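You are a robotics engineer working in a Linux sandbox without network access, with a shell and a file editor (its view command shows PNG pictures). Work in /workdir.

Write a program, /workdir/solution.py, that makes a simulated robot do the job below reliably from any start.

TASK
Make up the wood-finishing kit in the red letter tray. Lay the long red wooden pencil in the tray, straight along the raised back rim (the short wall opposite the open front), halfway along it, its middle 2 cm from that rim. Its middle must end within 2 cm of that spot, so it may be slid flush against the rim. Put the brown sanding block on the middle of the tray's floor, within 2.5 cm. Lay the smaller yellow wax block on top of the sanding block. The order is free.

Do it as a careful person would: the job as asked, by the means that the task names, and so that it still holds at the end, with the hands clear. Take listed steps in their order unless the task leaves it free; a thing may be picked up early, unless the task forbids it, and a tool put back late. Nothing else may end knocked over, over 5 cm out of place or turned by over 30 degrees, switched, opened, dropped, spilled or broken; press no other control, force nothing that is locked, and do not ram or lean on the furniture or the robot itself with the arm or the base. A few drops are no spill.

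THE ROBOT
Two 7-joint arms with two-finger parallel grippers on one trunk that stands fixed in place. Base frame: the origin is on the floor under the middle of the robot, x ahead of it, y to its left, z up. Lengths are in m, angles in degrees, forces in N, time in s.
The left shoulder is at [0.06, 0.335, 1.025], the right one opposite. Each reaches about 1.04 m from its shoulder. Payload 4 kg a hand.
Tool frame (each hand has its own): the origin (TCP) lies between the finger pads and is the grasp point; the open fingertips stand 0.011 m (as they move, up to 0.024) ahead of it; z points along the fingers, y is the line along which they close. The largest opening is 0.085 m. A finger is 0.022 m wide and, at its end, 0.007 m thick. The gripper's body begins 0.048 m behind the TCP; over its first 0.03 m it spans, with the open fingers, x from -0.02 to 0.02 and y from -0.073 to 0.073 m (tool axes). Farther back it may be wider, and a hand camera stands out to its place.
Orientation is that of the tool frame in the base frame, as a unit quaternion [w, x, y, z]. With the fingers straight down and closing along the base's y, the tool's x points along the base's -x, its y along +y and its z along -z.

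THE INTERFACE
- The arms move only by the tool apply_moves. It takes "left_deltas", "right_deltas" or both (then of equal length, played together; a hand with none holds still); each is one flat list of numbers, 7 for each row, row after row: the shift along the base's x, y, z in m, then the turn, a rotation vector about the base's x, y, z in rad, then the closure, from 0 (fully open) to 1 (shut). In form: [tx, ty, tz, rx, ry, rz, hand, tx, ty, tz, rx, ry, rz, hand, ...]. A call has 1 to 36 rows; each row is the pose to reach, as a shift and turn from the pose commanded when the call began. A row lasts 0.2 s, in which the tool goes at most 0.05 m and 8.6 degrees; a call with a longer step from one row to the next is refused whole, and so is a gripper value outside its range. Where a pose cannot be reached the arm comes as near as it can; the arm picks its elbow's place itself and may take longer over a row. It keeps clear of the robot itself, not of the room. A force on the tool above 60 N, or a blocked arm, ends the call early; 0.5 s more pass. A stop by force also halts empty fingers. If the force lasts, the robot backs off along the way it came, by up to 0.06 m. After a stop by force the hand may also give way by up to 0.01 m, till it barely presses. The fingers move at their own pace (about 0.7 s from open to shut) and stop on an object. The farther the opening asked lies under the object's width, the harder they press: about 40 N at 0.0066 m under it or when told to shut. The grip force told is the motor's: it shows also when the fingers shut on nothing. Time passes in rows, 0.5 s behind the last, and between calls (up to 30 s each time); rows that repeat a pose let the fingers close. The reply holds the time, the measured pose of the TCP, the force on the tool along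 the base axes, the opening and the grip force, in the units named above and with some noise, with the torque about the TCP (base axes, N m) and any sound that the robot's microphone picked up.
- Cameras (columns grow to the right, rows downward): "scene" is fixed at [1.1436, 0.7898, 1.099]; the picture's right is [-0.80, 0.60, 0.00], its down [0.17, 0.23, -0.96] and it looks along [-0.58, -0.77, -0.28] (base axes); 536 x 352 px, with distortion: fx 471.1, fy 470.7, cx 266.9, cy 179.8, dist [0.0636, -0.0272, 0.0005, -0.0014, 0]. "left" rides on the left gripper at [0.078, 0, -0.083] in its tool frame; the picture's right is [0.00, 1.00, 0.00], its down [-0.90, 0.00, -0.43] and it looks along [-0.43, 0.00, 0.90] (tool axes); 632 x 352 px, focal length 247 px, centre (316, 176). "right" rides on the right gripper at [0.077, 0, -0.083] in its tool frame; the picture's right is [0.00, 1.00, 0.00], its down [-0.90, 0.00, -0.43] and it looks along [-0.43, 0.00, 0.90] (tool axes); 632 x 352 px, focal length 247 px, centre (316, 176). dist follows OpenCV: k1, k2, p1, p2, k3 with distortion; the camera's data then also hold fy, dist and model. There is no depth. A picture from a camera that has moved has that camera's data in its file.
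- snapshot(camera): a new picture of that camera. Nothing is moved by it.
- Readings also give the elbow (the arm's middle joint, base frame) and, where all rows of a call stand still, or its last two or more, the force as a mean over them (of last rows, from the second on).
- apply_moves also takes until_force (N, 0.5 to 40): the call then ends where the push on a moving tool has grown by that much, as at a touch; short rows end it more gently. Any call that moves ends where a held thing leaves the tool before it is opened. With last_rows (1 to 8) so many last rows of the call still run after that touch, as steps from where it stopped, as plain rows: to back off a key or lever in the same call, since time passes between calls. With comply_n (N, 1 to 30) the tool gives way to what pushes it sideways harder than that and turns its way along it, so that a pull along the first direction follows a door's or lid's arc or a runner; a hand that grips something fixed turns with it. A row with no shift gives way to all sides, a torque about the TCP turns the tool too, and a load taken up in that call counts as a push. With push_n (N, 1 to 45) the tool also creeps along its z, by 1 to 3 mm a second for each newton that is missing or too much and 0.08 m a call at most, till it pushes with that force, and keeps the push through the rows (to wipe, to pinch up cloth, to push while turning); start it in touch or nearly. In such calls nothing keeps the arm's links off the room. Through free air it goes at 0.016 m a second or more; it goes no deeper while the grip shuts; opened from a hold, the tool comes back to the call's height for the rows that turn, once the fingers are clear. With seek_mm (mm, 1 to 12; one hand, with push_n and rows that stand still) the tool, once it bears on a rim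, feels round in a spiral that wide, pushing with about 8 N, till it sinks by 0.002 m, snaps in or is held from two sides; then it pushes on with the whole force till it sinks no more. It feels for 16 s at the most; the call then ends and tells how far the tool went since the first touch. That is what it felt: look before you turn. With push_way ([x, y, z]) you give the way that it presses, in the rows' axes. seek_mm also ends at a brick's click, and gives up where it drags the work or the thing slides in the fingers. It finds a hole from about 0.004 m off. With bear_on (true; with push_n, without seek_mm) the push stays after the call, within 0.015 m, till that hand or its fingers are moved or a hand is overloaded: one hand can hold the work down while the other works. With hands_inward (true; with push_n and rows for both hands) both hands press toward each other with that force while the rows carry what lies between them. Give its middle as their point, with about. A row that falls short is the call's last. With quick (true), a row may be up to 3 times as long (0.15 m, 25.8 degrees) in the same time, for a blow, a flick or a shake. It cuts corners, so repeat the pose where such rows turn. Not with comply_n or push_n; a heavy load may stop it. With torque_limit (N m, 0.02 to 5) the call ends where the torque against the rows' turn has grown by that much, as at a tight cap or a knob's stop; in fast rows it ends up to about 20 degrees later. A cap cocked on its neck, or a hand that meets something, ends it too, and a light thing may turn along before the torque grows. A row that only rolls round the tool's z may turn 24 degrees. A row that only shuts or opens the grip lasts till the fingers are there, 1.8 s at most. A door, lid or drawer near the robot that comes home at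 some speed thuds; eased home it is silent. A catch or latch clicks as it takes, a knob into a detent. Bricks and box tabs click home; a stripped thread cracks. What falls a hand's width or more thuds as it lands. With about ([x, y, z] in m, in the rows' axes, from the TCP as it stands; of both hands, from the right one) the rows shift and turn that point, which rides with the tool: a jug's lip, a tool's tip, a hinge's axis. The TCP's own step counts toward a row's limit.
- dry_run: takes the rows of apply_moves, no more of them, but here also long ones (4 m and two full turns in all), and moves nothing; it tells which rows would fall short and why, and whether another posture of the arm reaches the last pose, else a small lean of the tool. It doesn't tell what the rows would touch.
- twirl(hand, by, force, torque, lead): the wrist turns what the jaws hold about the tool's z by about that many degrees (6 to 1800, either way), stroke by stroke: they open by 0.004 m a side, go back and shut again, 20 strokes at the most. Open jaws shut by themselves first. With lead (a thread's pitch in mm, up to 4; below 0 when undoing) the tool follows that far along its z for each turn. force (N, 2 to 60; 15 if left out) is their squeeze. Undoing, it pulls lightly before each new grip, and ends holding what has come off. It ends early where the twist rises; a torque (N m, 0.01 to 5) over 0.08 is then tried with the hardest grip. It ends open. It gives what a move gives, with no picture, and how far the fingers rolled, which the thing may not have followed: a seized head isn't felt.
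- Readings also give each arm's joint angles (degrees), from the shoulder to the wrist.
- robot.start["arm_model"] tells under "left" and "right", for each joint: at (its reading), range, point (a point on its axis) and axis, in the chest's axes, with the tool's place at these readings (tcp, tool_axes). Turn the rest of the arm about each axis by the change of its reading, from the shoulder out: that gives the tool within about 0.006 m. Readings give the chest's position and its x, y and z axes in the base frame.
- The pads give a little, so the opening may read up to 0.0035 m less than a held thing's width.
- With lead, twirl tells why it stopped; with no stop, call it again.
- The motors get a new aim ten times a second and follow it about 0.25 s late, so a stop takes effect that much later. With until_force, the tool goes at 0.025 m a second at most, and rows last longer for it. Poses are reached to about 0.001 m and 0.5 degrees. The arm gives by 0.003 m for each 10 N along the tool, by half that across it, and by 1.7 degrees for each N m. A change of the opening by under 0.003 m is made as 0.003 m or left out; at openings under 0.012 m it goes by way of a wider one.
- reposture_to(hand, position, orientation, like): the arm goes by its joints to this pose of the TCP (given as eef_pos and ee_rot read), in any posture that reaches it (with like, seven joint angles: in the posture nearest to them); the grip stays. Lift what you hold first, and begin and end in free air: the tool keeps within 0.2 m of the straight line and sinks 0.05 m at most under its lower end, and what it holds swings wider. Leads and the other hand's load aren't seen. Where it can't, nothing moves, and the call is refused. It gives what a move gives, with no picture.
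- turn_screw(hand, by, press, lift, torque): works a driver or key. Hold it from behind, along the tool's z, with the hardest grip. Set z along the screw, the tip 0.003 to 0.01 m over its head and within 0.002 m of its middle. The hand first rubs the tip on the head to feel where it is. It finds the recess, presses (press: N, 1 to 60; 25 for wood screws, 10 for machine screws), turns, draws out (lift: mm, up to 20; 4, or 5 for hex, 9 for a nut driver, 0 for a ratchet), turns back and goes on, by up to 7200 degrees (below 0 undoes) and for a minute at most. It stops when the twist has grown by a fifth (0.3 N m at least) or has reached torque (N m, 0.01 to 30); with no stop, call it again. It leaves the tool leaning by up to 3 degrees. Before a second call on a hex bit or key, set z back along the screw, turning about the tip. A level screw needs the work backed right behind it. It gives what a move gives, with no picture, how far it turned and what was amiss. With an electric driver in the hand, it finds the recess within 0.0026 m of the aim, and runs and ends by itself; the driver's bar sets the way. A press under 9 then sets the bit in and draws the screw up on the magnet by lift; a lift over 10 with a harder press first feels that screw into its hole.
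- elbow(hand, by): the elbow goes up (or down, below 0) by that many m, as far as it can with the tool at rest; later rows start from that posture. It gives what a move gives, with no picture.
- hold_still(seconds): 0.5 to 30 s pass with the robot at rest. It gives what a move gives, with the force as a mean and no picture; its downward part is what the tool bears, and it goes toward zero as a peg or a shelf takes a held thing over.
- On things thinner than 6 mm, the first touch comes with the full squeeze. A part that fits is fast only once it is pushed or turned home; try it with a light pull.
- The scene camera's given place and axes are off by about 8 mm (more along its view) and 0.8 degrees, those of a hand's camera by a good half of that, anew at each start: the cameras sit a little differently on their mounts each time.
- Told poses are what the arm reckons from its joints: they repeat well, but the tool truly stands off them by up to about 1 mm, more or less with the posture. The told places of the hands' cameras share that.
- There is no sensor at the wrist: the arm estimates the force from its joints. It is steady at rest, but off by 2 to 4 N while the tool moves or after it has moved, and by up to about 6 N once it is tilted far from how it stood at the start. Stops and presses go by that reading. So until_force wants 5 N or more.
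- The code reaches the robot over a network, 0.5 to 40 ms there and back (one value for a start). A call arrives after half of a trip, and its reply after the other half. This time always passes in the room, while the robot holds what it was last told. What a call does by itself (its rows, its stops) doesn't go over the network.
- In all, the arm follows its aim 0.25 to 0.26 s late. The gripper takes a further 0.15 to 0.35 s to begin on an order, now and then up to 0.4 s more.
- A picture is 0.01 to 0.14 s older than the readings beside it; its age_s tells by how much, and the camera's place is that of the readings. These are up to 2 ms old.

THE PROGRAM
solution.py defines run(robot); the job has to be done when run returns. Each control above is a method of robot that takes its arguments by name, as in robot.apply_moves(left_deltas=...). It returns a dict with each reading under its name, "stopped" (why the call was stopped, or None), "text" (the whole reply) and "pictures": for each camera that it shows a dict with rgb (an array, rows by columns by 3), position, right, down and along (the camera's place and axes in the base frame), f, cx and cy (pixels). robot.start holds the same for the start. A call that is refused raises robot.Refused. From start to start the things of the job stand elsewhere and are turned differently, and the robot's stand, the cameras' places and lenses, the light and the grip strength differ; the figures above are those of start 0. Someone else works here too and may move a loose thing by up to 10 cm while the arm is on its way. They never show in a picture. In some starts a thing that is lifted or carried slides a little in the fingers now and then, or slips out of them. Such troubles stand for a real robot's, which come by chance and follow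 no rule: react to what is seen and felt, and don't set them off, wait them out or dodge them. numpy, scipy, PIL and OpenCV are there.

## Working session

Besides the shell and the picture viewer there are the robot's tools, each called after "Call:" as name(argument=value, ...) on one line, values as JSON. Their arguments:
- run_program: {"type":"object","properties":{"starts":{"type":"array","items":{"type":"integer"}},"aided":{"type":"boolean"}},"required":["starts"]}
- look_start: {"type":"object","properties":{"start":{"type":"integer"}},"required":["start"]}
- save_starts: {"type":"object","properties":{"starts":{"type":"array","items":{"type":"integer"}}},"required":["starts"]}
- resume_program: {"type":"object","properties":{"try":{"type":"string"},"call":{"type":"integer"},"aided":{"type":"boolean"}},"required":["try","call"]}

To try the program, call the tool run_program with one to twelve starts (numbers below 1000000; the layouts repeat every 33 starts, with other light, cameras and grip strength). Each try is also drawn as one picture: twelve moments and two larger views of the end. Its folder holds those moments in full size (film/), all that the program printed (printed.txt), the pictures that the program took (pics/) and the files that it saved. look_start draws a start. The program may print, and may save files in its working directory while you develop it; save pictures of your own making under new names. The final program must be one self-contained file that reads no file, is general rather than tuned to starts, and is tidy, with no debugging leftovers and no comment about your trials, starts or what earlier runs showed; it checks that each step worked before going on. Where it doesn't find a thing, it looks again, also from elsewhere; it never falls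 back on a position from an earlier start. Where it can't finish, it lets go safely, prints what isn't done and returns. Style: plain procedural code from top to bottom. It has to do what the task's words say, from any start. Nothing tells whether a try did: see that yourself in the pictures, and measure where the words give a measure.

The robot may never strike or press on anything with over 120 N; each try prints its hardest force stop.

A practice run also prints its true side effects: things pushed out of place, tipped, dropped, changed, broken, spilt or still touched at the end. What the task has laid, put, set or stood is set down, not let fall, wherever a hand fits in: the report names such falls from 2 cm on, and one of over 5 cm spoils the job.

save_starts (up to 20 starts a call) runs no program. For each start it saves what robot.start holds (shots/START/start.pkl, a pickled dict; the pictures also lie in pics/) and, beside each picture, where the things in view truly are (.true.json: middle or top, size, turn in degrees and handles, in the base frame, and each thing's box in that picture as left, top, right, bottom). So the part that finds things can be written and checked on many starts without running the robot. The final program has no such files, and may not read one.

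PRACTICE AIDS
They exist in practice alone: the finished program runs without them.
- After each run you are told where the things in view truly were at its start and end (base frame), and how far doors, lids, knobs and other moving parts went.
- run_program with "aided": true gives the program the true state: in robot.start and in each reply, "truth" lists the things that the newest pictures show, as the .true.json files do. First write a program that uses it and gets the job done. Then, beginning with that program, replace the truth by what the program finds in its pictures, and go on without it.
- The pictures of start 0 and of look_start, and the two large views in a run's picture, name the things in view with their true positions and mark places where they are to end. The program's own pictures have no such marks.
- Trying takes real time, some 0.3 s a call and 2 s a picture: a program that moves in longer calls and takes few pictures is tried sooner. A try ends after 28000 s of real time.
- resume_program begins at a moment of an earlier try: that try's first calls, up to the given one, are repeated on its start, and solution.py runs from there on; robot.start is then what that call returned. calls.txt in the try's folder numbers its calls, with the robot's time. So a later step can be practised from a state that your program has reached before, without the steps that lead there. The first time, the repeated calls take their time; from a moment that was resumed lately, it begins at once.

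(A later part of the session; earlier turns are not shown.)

```bash
cd /workdir && cat > tab.py <<'E'
import pickle,json,glob,sys
import numpy as np
for i in range(40):
    try: s=pickle.load(open(f'shots/{i}/start.pkl','rb'))
    except: continue
    T={}
    for f in glob.glob(f'shots/{i}/pics/*.true.json'):
        for t in json.load(open(f))['things']: T[t['name']]=t
    print(i,'L',s['left_eef_pos'],s['left_ee_rot'],'R',s['right_eef_pos'],'chest',s['chest position'],'cam',s['pictures']['scene']['position'],{k:(v['rgb'].shape[:2],v['f'],'dist' in v) for k,v in s['pictures'].items()})
    for n in sorted(T): 
        t=T[n]; print('    ',n,t.get('centre',t.get('top')),t['size'],t['yaw'],t.get('foot_top_z'))
E
python3 tab.py
```

```text
0 L [0.4172, 0.1926, 1.0854] [0.0, 0.0, 1.0, 0.0] R [0.5086, -0.1915, 0.9832] chest [-0.0001, 0.0, 1.0248] cam [1.1436 0.7898 1.099 ] {'scene': ((352, 536), 471.1, True), 'right': ((352, 632), 246.7, False), 'left': ((352, 632), 246.7, False)}
     beeswax block [0.811, 0.281, 0.751] [0.08, 0.05, 0.022] -141.0 [0.74, 0.762]
     letter tray [0.76, 0.03, 0.772] [0.255, 0.345, 0.065] -90.0 [0.74, 0.805]
     offcut tray [0.76, 0.03, 0.744] [0.24, 0.33] -90.0 None
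     pencil [0.674, 0.382, 0.744] [0.172, 0.008, 0.008] -90.0 [0.74, 0.748]
     sanding block [0.756, -0.217, 0.755] [0.11, 0.062, 0.03] -90.0 [0.74, 0.77]
1 L [0.4923, 0.2302, 1.0164] [0.0, 0.002, 1.0, 0.001] R [0.4288, -0.1665, 1.0646] chest [0.0, -0.0001, 1.0248] cam [ 0.7763 -0.7128  1.244 ] {'scene': ((352, 536), 439.7, True), 'right': ((352, 632), 246.7, False), 'left': ((352, 632), 246.7, False)}
     beeswax block [0.681, 0.308, 0.751] [0.08, 0.05, 0.022] -42.0 [0.74, 0.762]
     grey spacer [0.847, 0.184, 0.748] [0.029, 0.028, 0.016] -90.0 [0.74, 0.756]
     letter tray [0.66, -0.02, 0.772] [0.255, 0.345, 0.065] -90.0 [0.74, 0.805]
     metal card [0.819, 0.141, 0.743] [0.054, 0.086, 0.001] -90.0 [0.742, 0.743]
     offcut tray [0.66, -0.02, 0.744] [0.24, 0.33] -90.0 None
     pencil [0.51, 0.206, 0.744] [0.172, 0.008, 0.008] -90.0 [0.74, 0.748]
     sanding block [0.539, -0.247, 0.755] [0.11, 0.062, 0.03] -90.0 [0.74, 0.77]
2 L [0.4803, 0.2539, 0.9942] [0.0, 0.0, 1.0, 0.0] R [0.4182, -0.1909, 1.0688] chest [0.0001, -0.0, 1.0249] cam [0.7847 0.8848 1.2799] {'scene': ((352, 536), 393.3, True), 'right': ((352, 632), 246.7, False), 'left': ((352, 632), 246.7, False)}
     beeswax block [0.721, 0.17, 0.751] [0.08, 0.05, 0.022] -94.0 [0.74, 0.762]
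     offcut tray [0.76, -0.02, 0.744] [0.24, 0.33] -90.0 None
     pencil [0.638, 0.365, 0.744] [0.172, 0.008, 0.008] -90.0 [0.74, 0.748]
     sanding block [0.577, -0.273, 0.755] [0.11, 0.062, 0.03] -90.0 [0.74, 0.77]
3 L [0.4212, 0.1837, 1.0702] [0.0, 0.001, 1.0, 0.0] R [0.4313, -0.1588, 1.077] chest [0.0001, -0.0, 1.0247] cam [0.2393 0.6949 1.2285] {'scene': ((352, 536), 392.5, True), 'right': ((352, 632), 246.7, False), 'left': ((352, 632), 246.7, False)}
     beeswax block [0.687, 0.218, 0.751] [0.08, 0.05, 0.022] -67.0 [0.74, 0.762]
     letter tray [0.71, -0.07, 0.772] [0.255, 0.345, 0.065] -90.0 [0.74, 0.805]
     offcut tray [0.71, -0.07, 0.744] [0.24, 0.33] -90.0 None
     pencil [0.569, 0.261, 0.744] [0.172, 0.008, 0.008] -90.0 [0.74, 0.748]
     sanding block [0.594, -0.319, 0.755] [0.11, 0.062, 0.03] -90.0 [0.74, 0.77]
4 L [0.4958, 0.2233, 1.0462] [0.0, 0.0, 1.0, 0.0] R [0.5034, -0.2061, 1.0348] chest [0.0, -0.0, 1.0249] cam [1.3282 0.1269 1.2307] {'scene': ((352, 536), 473.6, True), 'right': ((352, 632), 246.7, False), 'left': ((352, 632), 246.7, False)}
     beeswax block [0.528, 0.236, 0.751] [0.08, 0.05, 0.022] -168.0 [0.74, 0.762]
     grey spacer [0.788, 0.233, 0.748] [0.029, 0.028, 0.016] -90.0 [0.74, 0.756]
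     letter tray [0.66, 0.03, 0.772] [0.255, 0.345, 0.065] -90.0 [0.74, 0.805]
     metal card [0.818, 0.19, 0.74] [0.054, 0.086, 0.001] -90.0 [0.74, 0.741]
     offcut tray [0.66, 0.03, 0.744] [0.24, 0.33] -90.0 None
     pencil [0.599, 0.292, 0.744] [0.172, 0.008, 0.008] -90.0 [0.74, 0.748]
     sanding block [0.575, -0.254, 0.755] [0.11, 0.062, 0.03] -90.0 [0.74, 0.77]
5 L [0.4984, 0.2167, 1.0581] [0.0, 0.0, 1.0, 0.0] R [0.4205, -0.1853, 1.071] chest [0.0, -0.0, 1.0248] cam [ 1.0363 -0.7646  1.1866] {'scene': ((352, 536), 411.0, True), 'right': ((352, 632), 246.7, False), 'left': ((352, 632), 246.7, False)}
     beeswax block [0.59, 0.238, 0.751] [0.08, 0.05, 0.022] -59.0 [0.74, 0.762]
     offcut tray [0.71, -0.07, 0.744] [0.24, 0.33] -90.0 None
     pencil [0.698, 0.325, 0.744] [0.172, 0.008, 0.008] -90.0 [0.74, 0.748]
     sanding block [0.755, -0.359, 0.755] [0.11, 0.062, 0.03] -90.0 [0.74, 0.77]
6 L [0.4945, 0.2244, 1.0375] [-0.001, 0.0, 1.0, 0.0] R [0.4514, -0.0887, 1.0573] chest [0.0002, 0.0, 1.0249] cam [ 0.974  -0.7461  1.1748] {'scene': ((352, 536), 457.3, True), 'right': ((352, 632), 246.7, False), 'left': ((352, 632), 246.7, False)}
     beeswax block [0.743, 0.366, 0.751] [0.08, 0.05, 0.022] 113.0 [0.74, 0.762]
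     letter tray [0.71, -0.02, 0.772] [0.255, 0.345, 0.065] -90.0 [0.74, 0.805]
     offcut tray [0.71, -0.02, 0.744] [0.24, 0.33] -90.0 None
     pencil [0.567, 0.325, 0.744] [0.172, 0.008, 0.008] -90.0 [0.74, 0.748]
     sanding block [0.529, -0.288, 0.755] [0.11, 0.062, 0.03] -90.0 [0.74, 0.77]
7 L [0.4957, 0.2218, 1.0229] [-0.001, 0.0, 1.0, -0.001] R [0.5205, -0.1563, 1.0353] chest [-0.0001, -0.0001, 1.0248] cam [0.7987 0.8802 1.2378] {'scene': ((352, 536), 405.6, True), 'right': ((352, 632), 246.7, False), 'left': ((352, 632), 246.7, False)}
     beeswax block [0.747, 0.22, 0.751] [0.08, 0.05, 0.022] 104.0 [0.74, 0.762]
     grey spacer [0.838, 0.183, 0.748] [0.029, 0.028, 0.016] -90.0 [0.74, 0.756]
     letter tray [0.71, -0.02, 0.772] [0.255, 0.345, 0.065] -90.0 [0.74, 0.805]
     offcut tray [0.71, -0.02, 0.744] [0.24, 0.33] -90.0 None
     pencil [0.609, 0.369, 0.744] [0.172, 0.008, 0.008] -90.0 [0.74, 0.748]
     sanding block [0.761, -0.291, 0.755] [0.11, 0.062, 0.03] -90.0 [0.74, 0.77]
8 L [0.4979, 0.3287, 1.0291] [0.0, 0.001, 1.0, 0.0] R [0.5208, -0.1546, 1.0283] chest [0.0, 0.0001, 1.0246] cam [ 0.9198 -0.6388  1.25  ] {'scene': ((352, 536), 421.0, True), 'right': ((352, 632), 246.7, False), 'left': ((352, 632), 246.7, False)}
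     beeswax block [0.55, 0.331, 0.751] [0.08, 0.05, 0.022] -118.0 [0.74, 0.762]
     grey spacer [0.788, 0.183, 0.748] [0.029, 0.028, 0.016] -90.0 [0.74, 0.756]
     letter tray [0.66, -0.02, 0.772] [0.255, 0.345, 0.065] -90.0 [0.74, 0.805]
     offcut tray [0.66, -0.02, 0.744] [0.24, 0.33] -90.0 None
     pencil [0.629, 0.352, 0.744] [0.172, 0.008, 0.008] -90.0 [0.74, 0.748]
     sanding block [0.587, -0.234, 0.755] [0.11, 0.062, 0.03] -90.0 [0.74, 0.77]
9 L [0.5144, 0.3024, 0.9851] [0.001, 0.0, 1.0, 0.0] R [0.4533, -0.0785, 1.036] chest [-0.0001, -0.0, 1.0248] cam [ 0.846  -0.6139  1.2446] {'scene': ((352, 536), 397.8, True), 'right': ((352, 632), 246.7, False), 'left': ((352, 632), 246.7, False)}
     beeswax block [0.711, 0.371, 0.751] [0.08, 0.05, 0.022] -136.0 [0.74, 0.762]
     grey spacer [0.838, 0.233, 0.748] [0.029, 0.028, 0.016] -90.0 [0.74, 0.756]
     letter tray [0.71, 0.03, 0.772] [0.255, 0.345, 0.065] -90.0 [0.74, 0.805]
     metal card [0.869, 0.191, 0.743] [0.054, 0.086, 0.001] -90.0 [0.742, 0.743]
     offcut tray [0.71, 0.03, 0.744] [0.24, 0.33] -90.0 None
     pencil [0.612, 0.411, 0.744] [0.172, 0.008, 0.008] -90.0 [0.74, 0.748]
     sanding block [0.706, -0.168, 0.755] [0.11, 0.062, 0.03] -90.0 [0.74, 0.77]
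10 L [0.4697, 0.2737, 1.0245] [0.001, 0.0, 1.0, 0.0] R [0.4562, -0.0588, 1.0228] chest [-0.0, 0.0002, 1.0249] cam [1.1896 0.7432 1.222 ] {'scene': ((352, 536), 461.0, True), 'right': ((352, 632), 246.7, False), 'left': ((352, 632), 246.7, False)}
     beeswax block [0.743, 0.444, 0.751] [0.08, 0.05, 0.022] 77.0 [0.74, 0.762]
     letter tray [0.71, 0.03, 0.772] [0.255, 0.345, 0.065] -90.0 [0.74, 0.805]
     offcut tray [0.71, 0.03, 0.744] [0.24, 0.33] -90.0 None
     pencil [0.674, 0.385, 0.744] [0.172, 0.008, 0.008] -90.0 [0.74, 0.748]
     sanding block [0.623, -0.203, 0.755] [0.11, 0.062, 0.03] -90.0 [0.74, 0.77]
11 L [0.5014, 0.2102, 1.0558] [0.0, 0.0, 1.0, 0.0] R [0.4965, -0.2212, 1.0397] chest [-0.0, -0.0, 1.0248] cam [1.3599 0.5585 1.1163] {'scene': ((352, 536), 473.6, True), 'right': ((352, 632), 246.7, False), 'left': ((352, 632), 246.7, False)}
     beeswax block [0.762, 0.385, 0.751] [0.08, 0.05, 0.022] -126.0 [0.74, 0.762]
     letter tray [0.735, -0.059, 0.772] [0.255, 0.345, 0.065] 88.0 [0.74, 0.805]
     offcut tray [0.735, -0.059, 0.744] [0.24, 0.33] 88.0 None
     pencil [0.633, 0.236, 0.744] [0.172, 0.008, 0.008] -90.0 [0.74, 0.748]
     sanding block [0.829, -0.299, 0.755] [0.11, 0.062, 0.03] -90.0 [0.74, 0.77]
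12 L [0.5155, 0.3568, 0.9917] [0.001, 0.0, 1.0, 0.0] R [0.5089, -0.1889, 0.9997] chest [-0.0, -0.0, 1.0249] cam [0.149  0.7398 1.1938] {'scene': ((352, 536), 430.0, True), 'right': ((352, 632), 246.7, False), 'left': ((352, 632), 246.7, False)}
     beeswax block [0.74, 0.268, 0.751] [0.08, 0.05, 0.022] 119.0 [0.74, 0.762]
     grey spacer [0.838, 0.234, 0.748] [0.029, 0.028, 0.016] -90.0 [0.74, 0.756]
     letter tray [0.71, 0.03, 0.772] [0.255, 0.345, 0.065] -90.0 [0.74, 0.805]
     offcut tray [0.71, 0.03, 0.744] [0.24, 0.33] -90.0 None
     pencil [0.573, 0.349, 0.744] [0.172, 0.008, 0.008] -90.0 [0.74, 0.748]
     sanding block [0.685, -0.241, 0.755] [0.11, 0.062, 0.03] -90.0 [0.74, 0.77]
13 L [0.48, 0.2554, 1.0508] [0.0, -0.001, 1.0, 0.0] R [0.4446, -0.115, 1.0606] chest [-0.0001, -0.0002, 1.0248] cam [1.3413 0.3434 1.1496] {'scene': ((352, 536), 473.6, True), 'right': ((352, 632), 246.7, False), 'left': ((352, 632), 246.7, False)}
     beeswax block [0.51, 0.349, 0.751] [0.08, 0.05, 0.022] 39.0 [0.74, 0.762]
     grey spacer [0.788, 0.184, 0.748] [0.029, 0.028, 0.016] -90.0 [0.74, 0.756]
     letter tray [0.66, -0.02, 0.772] [0.255, 0.345, 0.065] -90.0 [0.74, 0.805]
     offcut tray [0.66, -0.02, 0.744] [0.24, 0.33] -90.0 None
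     pencil [0.602, 0.231, 0.744] [0.172, 0.008, 0.008] -90.0 [0.74, 0.748]
     sanding block [0.478, -0.316, 0.755] [0.11, 0.062, 0.03] -90.0 [0.74, 0.77]
14 L [0.5064, 0.1977, 1.0359] [0.0, -0.001, 1.0, 0.0] R [0.5141, -0.174, 1.0453] chest [0.0, 0.0002, 1.0249] cam [ 1.0073 -0.6597  1.2441] {'scene': ((352, 536), 418.0, True), 'right': ((352, 632), 246.7, False), 'left': ((352, 632), 246.7, False)}
     beeswax block [0.715, 0.302, 0.751] [0.08, 0.05, 0.022] 57.0 [0.74, 0.762]
     grey spacer [0.838, 0.134, 0.748] [0.029, 0.028, 0.016] -90.0 [0.74, 0.756]
     letter tray [0.71, -0.07, 0.772] [0.255, 0.345, 0.065] -90.0 [0.74, 0.805]
     offcut tray [0.71, -0.07, 0.744] [0.24, 0.33] -90.0 None
     pencil [0.581, 0.3, 0.744] [0.172, 0.008, 0.008] -90.0 [0.74, 0.748]
     sanding block [0.613, -0.287, 0.755] [0.11, 0.062, 0.03] -90.0 [0.74, 0.77]
15 L [0.4773, 0.2604, 1.0518] [0.001, 0.0, 1.0, 0.001] R [0.4332, -0.1549, 1.0548] chest [0.0001, -0.0001, 1.0246] cam [1.6206 0.8124 1.1785] {'scene': ((352, 536), 473.6, True), 'right': ((352, 632), 246.7, False), 'left': ((352, 632), 246.7, False)}
     beeswax block [0.763, 0.392, 0.751] [0.08, 0.05, 0.022] -131.0 [0.74, 0.762]
     offcut tray [0.76, -0.02, 0.744] [0.24, 0.33] -90.0 None
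     pencil [0.666, 0.354, 0.744] [0.172, 0.008, 0.008] -90.0 [0.74, 0.748]
     sanding block [0.639, -0.314, 0.755] [0.11, 0.062, 0.03] -90.0 [0.74, 0.77]
16 L [0.4915, 0.232, 1.0438] [0.0, 0.0, 1.0, 0.0] R [0.4444, -0.1172, 1.0531] chest [0.0, 0.0002, 1.0247] cam [1.196  0.6561 1.2608] {'scene': ((352, 536), 473.6, True), 'right': ((352, 632), 246.7, False), 'left': ((352, 632), 246.7, False)}
     beeswax block [0.63, 0.227, 0.751] [0.08, 0.05, 0.022] 81.0 [0.74, 0.762]
     letter tray [0.71, -0.02, 0.772] [0.255, 0.345, 0.065] -90.0 [0.74, 0.805]
     offcut tray [0.71, -0.02, 0.744] [0.24, 0.33] -90.0 None
     pencil [0.604, 0.373, 0.744] [0.172, 0.008, 0.008] -90.0 [0.74, 0.748]
     sanding block [0.569, -0.313, 0.755] [0.11, 0.062, 0.03] -90.0 [0.74, 0.77]
17 L [0.456, 0.2954, 1.0251] [0.0, 0.0, 1.0, 0.0] R [0.5232, -0.1473, 1.031] chest [-0.0001, 0.0003, 1.0247] cam [1.4913 0.3708 1.0555] {'scene': ((352, 536), 473.6, True), 'right': ((352, 632), 246.7, False), 'left': ((352, 632), 246.7, False)}
     beeswax block [0.689, 0.408, 0.751] [0.08, 0.05, 0.022] 14.0 [0.74, 0.762]
     letter tray [0.76, -0.02, 0.772] [0.255, 0.345, 0.065] -90.0 [0.74, 0.805]
     offcut tray [0.76, -0.02, 0.744] [0.24, 0.33] -90.0 None
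     pencil [0.738, 0.25, 0.744] [0.172, 0.008, 0.008] -90.0 [0.74, 0.748]
     sanding block [0.634, -0.314, 0.755] [0.11, 0.062, 0.03] -90.0 [0.74, 0.77]
18 L [0.5461, 0.3643, 0.99] [0.0, 0.0, 1.0, 0.0] R [0.4303, -0.1614, 1.0557] chest [0.0, -0.0001, 1.0248] cam [1.4415 0.1512 1.1454] {'scene': ((352, 536), 473.6, True), 'right': ((352, 632), 246.7, False), 'left': ((352, 632), 246.7, False)}
     beeswax block [0.666, 0.313, 0.751] [0.08, 0.05, 0.022] -163.0 [0.74, 0.762]
     grey spacer [0.838, 0.184, 0.748] [0.029, 0.028, 0.016] -90.0 [0.74, 0.756]
     letter tray [0.71, -0.02, 0.772] [0.255, 0.345, 0.065] -90.0 [0.74, 0.805]
     offcut tray [0.71, -0.02, 0.744] [0.24, 0.33] -90.0 None
     pencil [0.582, 0.345, 0.744] [0.172, 0.008, 0.008] -90.0 [0.74, 0.748]
     sanding block [0.529, -0.218, 0.755] [0.11, 0.062, 0.03] -90.0 [0.74, 0.77]
19 L [0.4914, 0.3296, 0.9954] [0.001, -0.001, 1.0, 0.0] R [0.5067, -0.1978, 1.0282] chest [0.0, 0.0, 1.0248] cam [ 1.115  -0.6611  1.1509] {'scene': ((352, 536), 430.5, True), 'right': ((352, 632), 246.7, False), 'left': ((352, 632), 246.7, False)}
     beeswax block [0.792, 0.377, 0.751] [0.08, 0.05, 0.022] -49.0 [0.74, 0.762]
     letter tray [0.76, -0.02, 0.772] [0.255, 0.345, 0.065] -90.0 [0.74, 0.805]
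     offcut tray [0.76, -0.02, 0.744] [0.24, 0.33] -90.0 None
     pencil [0.625, 0.302, 0.744] [0.172, 0.008, 0.008] -90.0 [0.74, 0.748]
     sanding block [0.759, -0.284, 0.755] [0.11, 0.062, 0.03] -90.0 [0.74, 0.77]
20 L [0.4895, 0.2366, 1.0468] [0.002, 0.001, 1.0, 0.001] R [0.4937, -0.2274, 1.026] chest [0.0001, -0.0002, 1.0248] cam [1.4426 0.3653 1.0509] {'scene': ((352, 536), 473.6, True), 'right': ((352, 632), 246.7, False), 'left': ((352, 632), 246.7, False)}
     beeswax block [0.647, 0.183, 0.751] [0.08, 0.05, 0.022] -9.0 [0.74, 0.762]
     letter tray [0.71, -0.02, 0.772] [0.255, 0.345, 0.065] -90.0 [0.74, 0.805]
     offcut tray [0.71, -0.02, 0.744] [0.24, 0.33] -90.0 None
     pencil [0.676, 0.364, 0.744] [0.172, 0.008, 0.008] -90.0 [0.74, 0.748]
     sanding block [0.586, -0.309, 0.755] [0.11, 0.062, 0.03] -90.0 [0.74, 0.77]
21 L [0.4959, 0.221, 1.0201] [0.0, 0.002, 1.0, 0.001] R [0.5159, -0.1716, 0.9831] chest [-0.0001, 0.0001, 1.0246] cam [1.2055 0.6767 1.1546] {'scene': ((352, 536), 442.5, True), 'right': ((352, 632), 246.7, False), 'left': ((352, 632), 246.7, False)}
     beeswax block [0.606, 0.253, 0.751] [0.08, 0.05, 0.022] -63.0 [0.74, 0.762]
     letter tray [0.76, -0.02, 0.772] [0.255, 0.345, 0.065] -90.0 [0.74, 0.805]
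     offcut tray [0.76, -0.02, 0.744] [0.24, 0.33] -90.0 None
     pencil [0.737, 0.338, 0.744] [0.172, 0.008, 0.008] -90.0 [0.74, 0.748]
     sanding block [0.771, -0.277, 0.755] [0.11, 0.062, 0.03] -90.0 [0.74, 0.77]
22 L [0.5144, 0.3583, 1.0113] [0.0, 0.0, 1.0, 0.0] R [0.5067, -0.1963, 1.0284] chest [0.0001, -0.0001, 1.0247] cam [1.5324 0.1982 1.147 ] {'scene': ((352, 536), 473.6, True), 'right': ((352, 632), 246.7, False), 'left': ((352, 632), 246.7, False)}
     beeswax block [0.807, 0.42, 0.751] [0.08, 0.05, 0.022] -128.0 [0.74, 0.762]
     letter tray [0.76, -0.02, 0.772] [0.255, 0.345, 0.065] -90.0 [0.74, 0.805]
     offcut tray [0.76, -0.02, 0.744] [0.24, 0.33] -90.0 None
     pencil [0.648, 0.335, 0.744] [0.172, 0.008, 0.008] -90.0 [0.74, 0.748]
     sanding block [0.645, -0.274, 0.755] [0.11, 0.062, 0.03] -90.0 [0.74, 0.77]
23 L [0.427, 0.1703, 1.0897] [0.0, 0.001, 1.0, 0.0] R [0.441, -0.1315, 1.0522] chest [0.0001, 0.0001, 1.0248] cam [0.3505 0.8615 1.2074] {'scene': ((352, 536), 384.5, True), 'right': ((352, 632), 246.7, False), 'left': ((352, 632), 246.7, False)}
     beeswax block [0.67, 0.156, 0.751] [0.08, 0.05, 0.022] 174.0 [0.74, 0.762]
     letter tray [0.66, -0.02, 0.772] [0.255, 0.345, 0.065] -90.0 [0.74, 0.805]
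     offcut tray [0.66, -0.02, 0.744] [0.24, 0.33] -90.0 None
     pencil [0.606, 0.381, 0.744] [0.172, 0.008, 0.008] -90.0 [0.74, 0.748]
     sanding block [0.652, -0.304, 0.755] [0.11, 0.062, 0.03] -90.0 [0.74, 0.77]
24 L [0.4103, 0.2073, 1.0825] [0.0, 0.0, 1.0, 0.0] R [0.442, -0.1275, 1.0876] chest [0.0001, -0.0, 1.0249] cam [1.1351 0.7054 1.1861] {'scene': ((352, 536), 466.5, True), 'right': ((352, 632), 246.7, False), 'left': ((352, 632), 246.7, False)}
     beeswax block [0.677, 0.306, 0.751] [0.08, 0.05, 0.022] -7.0 [0.74, 0.762]
     letter tray [0.66, -0.02, 0.772] [0.255, 0.345, 0.065] -90.0 [0.74, 0.805]
     offcut tray [0.66, -0.02, 0.744] [0.24, 0.33] -90.0 None
     pencil [0.605, 0.368, 0.744] [0.172, 0.008, 0.008] -90.0 [0.74, 0.748]
     sanding block [0.532, -0.299, 0.755] [0.11, 0.062, 0.03] -90.0 [0.74, 0.77]
25 L [0.5012, 0.2098, 1.0066] [0.0, 0.0, 1.0, 0.0] R [0.5004, -0.2129, 0.9895] chest [-0.0001, 0.0001, 1.0248] cam [0.94   0.7314 1.1251] {'scene': ((352, 536), 453.4, True), 'right': ((352, 632), 246.7, False), 'left': ((352, 632), 246.7, False)}
     beeswax block [0.635, 0.318, 0.751] [0.08, 0.05, 0.022] -10.0 [0.74, 0.762]
     grey spacer [0.847, 0.183, 0.748] [0.029, 0.028, 0.016] -90.0 [0.74, 0.756]
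     letter tray [0.66, -0.02, 0.772] [0.255, 0.345, 0.065] -90.0 [0.74, 0.805]
     metal card [0.819, 0.141, 0.741] [0.054, 0.086, 0.001] -91.0 [0.741, 0.742]
     offcut tray [0.66, -0.02, 0.744] [0.24, 0.33] -90.0 None
     pencil [0.57, 0.263, 0.744] [0.172, 0.008, 0.008] -90.0 [0.74, 0.748]
     sanding block [0.597, -0.261, 0.755] [0.11, 0.062, 0.03] -90.0 [0.74, 0.77]
26 L [0.4571, 0.2938, 1.0592] [0.0, 0.0, 1.0, 0.0] R [0.5334, -0.1003, 1.013] chest [-0.0002, 0.0, 1.0249] cam [ 1.1431 -0.4468  1.2601] {'scene': ((352, 536), 398.9, True), 'right': ((352, 632), 246.7, False), 'left': ((352, 632), 246.7, False)}
     beeswax block [0.579, 0.289, 0.751] [0.08, 0.05, 0.022] 61.0 [0.74, 0.762]
     letter tray [0.71, 0.03, 0.772] [0.255, 0.345, 0.065] -90.0 [0.74, 0.805]
     offcut tray [0.71, 0.03, 0.744] [0.24, 0.33] -90.0 None
     pencil [0.623, 0.442, 0.744] [0.172, 0.008, 0.008] -90.0 [0.74, 0.748]
     sanding block [0.733, -0.166, 0.755] [0.11, 0.062, 0.03] -90.0 [0.74, 0.77]
27 L [0.4821, 0.2511, 1.0165] [0.0, 0.001, 1.0, 0.0] R [0.508, -0.1931, 1.0074] chest [-0.0, -0.0, 1.0249] cam [0.1204 0.685  1.1885] {'scene': ((352, 536), 473.6, True), 'right': ((352, 632), 246.7, False), 'left': ((352, 632), 246.7, False)}
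     beeswax block [0.746, 0.358, 0.751] [0.08, 0.05, 0.022] 25.0 [0.74, 0.762]
     letter tray [0.76, -0.07, 0.772] [0.255, 0.345, 0.065] -90.0 [0.74, 0.805]
     offcut tray [0.76, -0.07, 0.744] [0.24, 0.33] -90.0 None
     pencil [0.657, 0.208, 0.744] [0.172, 0.008, 0.008] -90.0 [0.74, 0.748]
     sanding block [0.613, -0.287, 0.755] [0.11, 0.062, 0.03] -90.0 [0.74, 0.77]
28 L [0.4922, 0.3069, 1.0032] [0.002, 0.001, 1.0, 0.0] R [0.5252, -0.1382, 0.9899] chest [-0.0001, -0.0001, 1.0248] cam [1.229  0.4891 1.1258] {'scene': ((352, 536), 473.6, True), 'right': ((352, 632), 246.7, False), 'left': ((352, 632), 246.7, False)}
     beeswax block [0.77, 0.221, 0.751] [0.08, 0.05, 0.022] -118.0 [0.74, 0.762]
     grey spacer [0.838, 0.233, 0.748] [0.029, 0.028, 0.016] -90.0 [0.74, 0.756]
     letter tray [0.71, 0.03, 0.772] [0.255, 0.345, 0.065] -90.0 [0.74, 0.805]
     offcut tray [0.71, 0.03, 0.744] [0.24, 0.33] -90.0 None
     pencil [0.596, 0.266, 0.744] [0.172, 0.008, 0.008] -90.0 [0.74, 0.748]
     sanding block [0.669, -0.193, 0.755] [0.11, 0.062, 0.03] -90.0 [0.74, 0.77]
29 L [0.484, 0.2461, 1.0296] [0.0, 0.0, 1.0, -0.001] R [0.4364, -0.1462, 1.0867] chest [0.0001, 0.0002, 1.0249] cam [0.3043 0.9141 1.1423] {'scene': ((352, 536), 454.7, True), 'right': ((352, 632), 246.7, False), 'left': ((352, 632), 246.7, False)}
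     beeswax block [0.642, 0.357, 0.751] [0.08, 0.05, 0.022] 92.0 [0.74, 0.762]
     grey spacer [0.788, 0.183, 0.748] [0.029, 0.028, 0.016] -90.0 [0.74, 0.756]
     letter tray [0.66, -0.02, 0.772] [0.255, 0.345, 0.065] -90.0 [0.74, 0.805]
     offcut tray [0.66, -0.02, 0.744] [0.24, 0.33] -90.0 None
     pencil [0.566, 0.342, 0.744] [0.172, 0.008, 0.008] -90.0 [0.74, 0.748]
     sanding block [0.482, -0.232, 0.755] [0.11, 0.062, 0.03] -90.0 [0.74, 0.77]
30 L [0.475, 0.264, 1.0006] [0.0, 0.0, 1.0, 0.001] R [0.494, -0.227, 1.0029] chest [-0.0001, -0.0, 1.0249] cam [ 1.2086 -0.9983  1.3202] {'scene': ((352, 536), 473.6, True), 'right': ((352, 632), 246.7, False), 'left': ((352, 632), 246.7, False)}
     beeswax block [0.719, 0.31, 0.751] [0.08, 0.05, 0.022] -83.0 [0.74, 0.762]
     letter tray [0.71, -0.07, 0.772] [0.255, 0.345, 0.065] -90.0 [0.74, 0.805]
     offcut tray [0.71, -0.07, 0.744] [0.24, 0.33] -90.0 None
     pencil [0.64, 0.269, 0.744] [0.172, 0.008, 0.008] -90.0 [0.74, 0.748]
     sanding block [0.723, -0.329, 0.755] [0.11, 0.062, 0.03] -90.0 [0.74, 0.77]
31 L [0.5076, 0.1937, 1.0399] [0.0, 0.0, 1.0, 0.0] R [0.527, -0.132, 1.0184] chest [-0.0, 0.0, 1.025] cam [1.2465 0.48   1.169 ] {'scene': ((352, 536), 473.6, True), 'right': ((352, 632), 246.7, False), 'left': ((352, 632), 246.7, False)}
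     beeswax block [0.654, 0.175, 0.751] [0.08, 0.05, 0.022] 139.0 [0.74, 0.762]
     grey spacer [0.838, 0.183, 0.748] [0.029, 0.028, 0.016] -90.0 [0.74, 0.756]
     letter tray [0.71, -0.02, 0.772] [0.255, 0.345, 0.065] -90.0 [0.74, 0.805]
     offcut tray [0.71, -0.02, 0.744] [0.24, 0.33] -90.0 None
     pencil [0.561, 0.285, 0.744] [0.172, 0.008, 0.008] -90.0 [0.74, 0.748]
     sanding block [0.618, -0.222, 0.755] [0.11, 0.062, 0.03] -90.0 [0.74, 0.77]
32 L [0.4782, 0.3368, 1.0188] [0.0, 0.0, 1.0, 0.001] R [0.5093, -0.1903, 1.0441] chest [-0.0001, 0.0, 1.0248] cam [ 0.5556 -0.7414  1.1715] {'scene': ((352, 536), 446.9, True), 'right': ((352, 632), 246.7, False), 'left': ((352, 632), 246.7, False)}
     beeswax block [0.561, 0.378, 0.751] [0.08, 0.05, 0.022] -119.0 [0.74, 0.762]
     letter tray [0.71, -0.02, 0.772] [0.255, 0.345, 0.065] -90.0 [0.74, 0.805]
     offcut tray [0.71, -0.02, 0.744] [0.24, 0.33] -90.0 None
     pencil [0.632, 0.388, 0.744] [0.172, 0.008, 0.008] -90.0 [0.74, 0.748]
     sanding block [0.715, -0.227, 0.755] [0.11, 0.062, 0.03] -90.0 [0.74, 0.77]
33 L [0.5093, 0.3404, 1.0131] [0.001, 0.0, 1.0, 0.0] R [0.4499, -0.0946, 1.0782] chest [-0.0001, 0.0001, 1.0248] cam [1.3229 0.5738 1.2148] {'scene': ((352, 536), 473.6, True), 'right': ((352, 632), 246.7, False), 'left': ((352, 632), 246.7, False)}
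     beeswax block [0.811, 0.281, 0.751] [0.08, 0.05, 0.022] -141.0 [0.74, 0.762]
     offcut tray [0.76, 0.03, 0.744] [0.24, 0.33] -90.0 None
     pencil [0.674, 0.382, 0.744] [0.172, 0.008, 0.008] -90.0 [0.74, 0.748]
     sanding block [0.756, -0.217, 0.755] [0.11, 0.062, 0.03] -90.0 [0.74, 0.77]
34 L [0.5471, 0.3061, 0.9938] [0.0, 0.0, 1.0, 0.0] R [0.521, -0.1538, 1.0291] chest [-0.0, 0.0002, 1.025] cam [ 0.2866 -0.721   1.2056] {'scene': ((352, 536), 449.4, True), 'right': ((352, 632), 246.7, False), 'left': ((352, 632), 246.7, False)}
     beeswax block [0.681, 0.308, 0.751] [0.08, 0.05, 0.022] -42.0 [0.74, 0.762]
     grey spacer [0.847, 0.183, 0.748] [0.029, 0.028, 0.016] -90.0 [0.74, 0.756]
     letter tray [0.66, -0.02, 0.772] [0.255, 0.345, 0.065] -90.0 [0.74, 0.805]
     metal card [0.819, 0.141, 0.743] [0.054, 0.086, 0.001] -90.0 [0.742, 0.743]
     offcut tray [0.66, -0.02, 0.744] [0.24, 0.33] -90.0 None
     pencil [0.51, 0.206, 0.744] [0.172, 0.008, 0.008] -90.0 [0.74, 0.748]
     sanding block [0.539, -0.247, 0.755] [0.11, 0.062, 0.03] -90.0 [0.74, 0.77]
35 L [0.4913, 0.233, 1.0101] [0.0, 0.0, 1.0, 0.0] R [0.4408, -0.1319, 1.0646] chest [-0.0, -0.0, 1.0247] cam [1.3048 0.6095 1.1867] {'scene': ((352, 536), 473.6, True), 'right': ((352, 632), 246.7, False), 'left': ((352, 632), 246.7, False)}
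     beeswax block [0.721, 0.17, 0.751] [0.08, 0.05, 0.022] -94.0 [0.74, 0.762]
     offcut tray [0.76, -0.02, 0.744] [0.24, 0.33] -90.0 None
     pencil [0.638, 0.365, 0.744] [0.172, 0.008, 0.008] -90.0 [0.74, 0.748]
     sanding block [0.577, -0.273, 0.755] [0.11, 0.062, 0.03] -90.0 [0.74, 0.77]
36 L [0.4166, 0.1943, 1.0737] [0.0, 0.0, 1.0, 0.0] R [0.479, -0.2566, 1.0762] chest [0.0001, -0.0002, 1.0248] cam [1.0824 0.637  1.1766] {'scene': ((352, 536), 473.6, True), 'right': ((352, 632), 246.7, False), 'left': ((352, 632), 246.7, False)}
     beeswax block [0.687, 0.218, 0.751] [0.08, 0.05, 0.022] -67.0 [0.74, 0.762]
     letter tray [0.71, -0.07, 0.772] [0.255, 0.345, 0.065] -90.0 [0.74, 0.805]
     offcut tray [0.71, -0.07, 0.744] [0.24, 0.33] -90.0 None
     pencil [0.569, 0.261, 0.744] [0.172, 0.008, 0.008] -90.0 [0.74, 0.748]
     sanding block [0.594, -0.319, 0.755] [0.11, 0.062, 0.03] -90.0 [0.74, 0.77]
37 L [0.4857, 0.2439, 1.0552] [0.0, 0.0, 1.0, 0.0] R [0.5134, -0.1788, 1.0459] chest [-0.0, -0.0, 1.025] cam [0.7984 0.7762 1.2305] {'scene': ((352, 536), 400.5, True), 'right': ((352, 632), 246.7, False), 'left': ((352, 632), 246.7, False)}
     beeswax block [0.528, 0.236, 0.751] [0.08, 0.05, 0.022] -168.0 [0.74, 0.762]
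     grey spacer [0.788, 0.233, 0.748] [0.029, 0.028, 0.016] -90.0 [0.74, 0.756]
     letter tray [0.66, 0.03, 0.772] [0.255, 0.345, 0.065] -90.0 [0.74, 0.805]
     offcut tray [0.66, 0.03, 0.744] [0.24, 0.33] -90.0 None
     pencil [0.599, 0.292, 0.744] [0.172, 0.008, 0.008] -90.0 [0.74, 0.748]
     sanding block [0.575, -0.254, 0.755] [0.11, 0.062, 0.03] -90.0 [0.74, 0.77]
38 L [0.4972, 0.219, 1.0584] [0.0, 0.0, 1.0, 0.0] R [0.5071, -0.1942, 1.0445] chest [-0.0, 0.0, 1.0248] cam [ 0.7914 -0.8497  1.2102] {'scene': ((352, 536), 405.3, True), 'right': ((352, 632), 246.7, False), 'left': ((352, 632), 246.7, False)}
     beeswax block [0.59, 0.238, 0.751] [0.08, 0.05, 0.022] -59.0 [0.74, 0.762]
     letter tray [0.71, -0.07, 0.772] [0.255, 0.345, 0.065] -90.0 [0.74, 0.805]
     offcut tray [0.71, -0.07, 0.744] [0.24, 0.33] -90.0 None
     pencil [0.698, 0.325, 0.744] [0.172, 0.008, 0.008] -90.0 [0.74, 0.748]
     sanding block [0.755, -0.359, 0.755] [0.11, 0.062, 0.03] -90.0 [0.74, 0.77]
39 L [0.4751, 0.2638, 1.0571] [0.0, 0.0, 1.0, 0.0] R [0.4397, -0.1347, 1.0538] chest [0.0001, -0.0, 1.0248] cam [0.1907 0.7989 1.2324] {'scene': ((352, 536), 430.5, True), 'right': ((352, 632), 246.7, False), 'left': ((352, 632), 246.7, False)}
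     beeswax block [0.743, 0.366, 0.751] [0.08, 0.05, 0.022] 113.0 [0.74, 0.762]
     letter tray [0.71, -0.02, 0.772] [0.255, 0.345, 0.065] -90.0 [0.74, 0.805]
     offcut tray [0.71, -0.02, 0.744] [0.24, 0.33] -90.0 None
     pencil [0.567, 0.325, 0.744] [0.172, 0.008, 0.008] -90.0 [0.74, 0.748]
     sanding block [0.529, -0.288, 0.755] [0.11, 0.062, 0.03] -90.0 [0.74, 0.77]
```

```bash
cd /workdir && mkdir -p v && cat > mont.py <<'E'
import cv2,sys,numpy as np
def mont(files,out,cols=3,labels=None,scale=1):
    ims=[cv2.imread(f) if isinstance(f,str) else f for f in files]
    ims=[cv2.resize(i,None,fx=scale,fy=scale,interpolation=cv2.INTER_CUBIC if scale>1 else cv2.INTER_AREA) for i in ims]
    h=max(i.shape[0] for i in ims); w=max(i.shape[1] for i in ims)
    rows=(len(ims)+cols-1)//cols
    M=np.zeros((rows*h,cols*w,3),np.uint8)
    for k,i in enumerate(ims):
        i=i.copy()
        cv2.putText(i,str(labels[k] if labels else files[k] if isinstance(files[k],str) else k),(4,14),0,0.45,(0,255,0),1)
        M[k//cols*h:k//cols*h+i.shape[0],k%cols*w:k%cols*w+i.shape[1]]=i
    cv2.imwrite(out,M)
if __name__=='__main__':
    mont(sys.argv[4:],sys.argv[1],int(sys.argv[2]),scale=float(sys.argv[3]))
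E
python3 mont.py v/a.png 3 1 $(for i in 0 1 2 3 4 5 6 7 8 9 10 11; do echo shots/$i/pics/000_scene.png; done)
python3 mont.py v/b.png 3 1 $(for i in 12 13 14 15 16 17 18 19 20 21 22 23; do echo shots/$i/pics/000_scene.png; done)
python3 mont.py v/c.png 3 1 $(for i in 24 25 26 27 28 29 30 31 32 33 34 35; do echo shots/$i/pics/000_scene.png; done)
```

```text
(no output)
```

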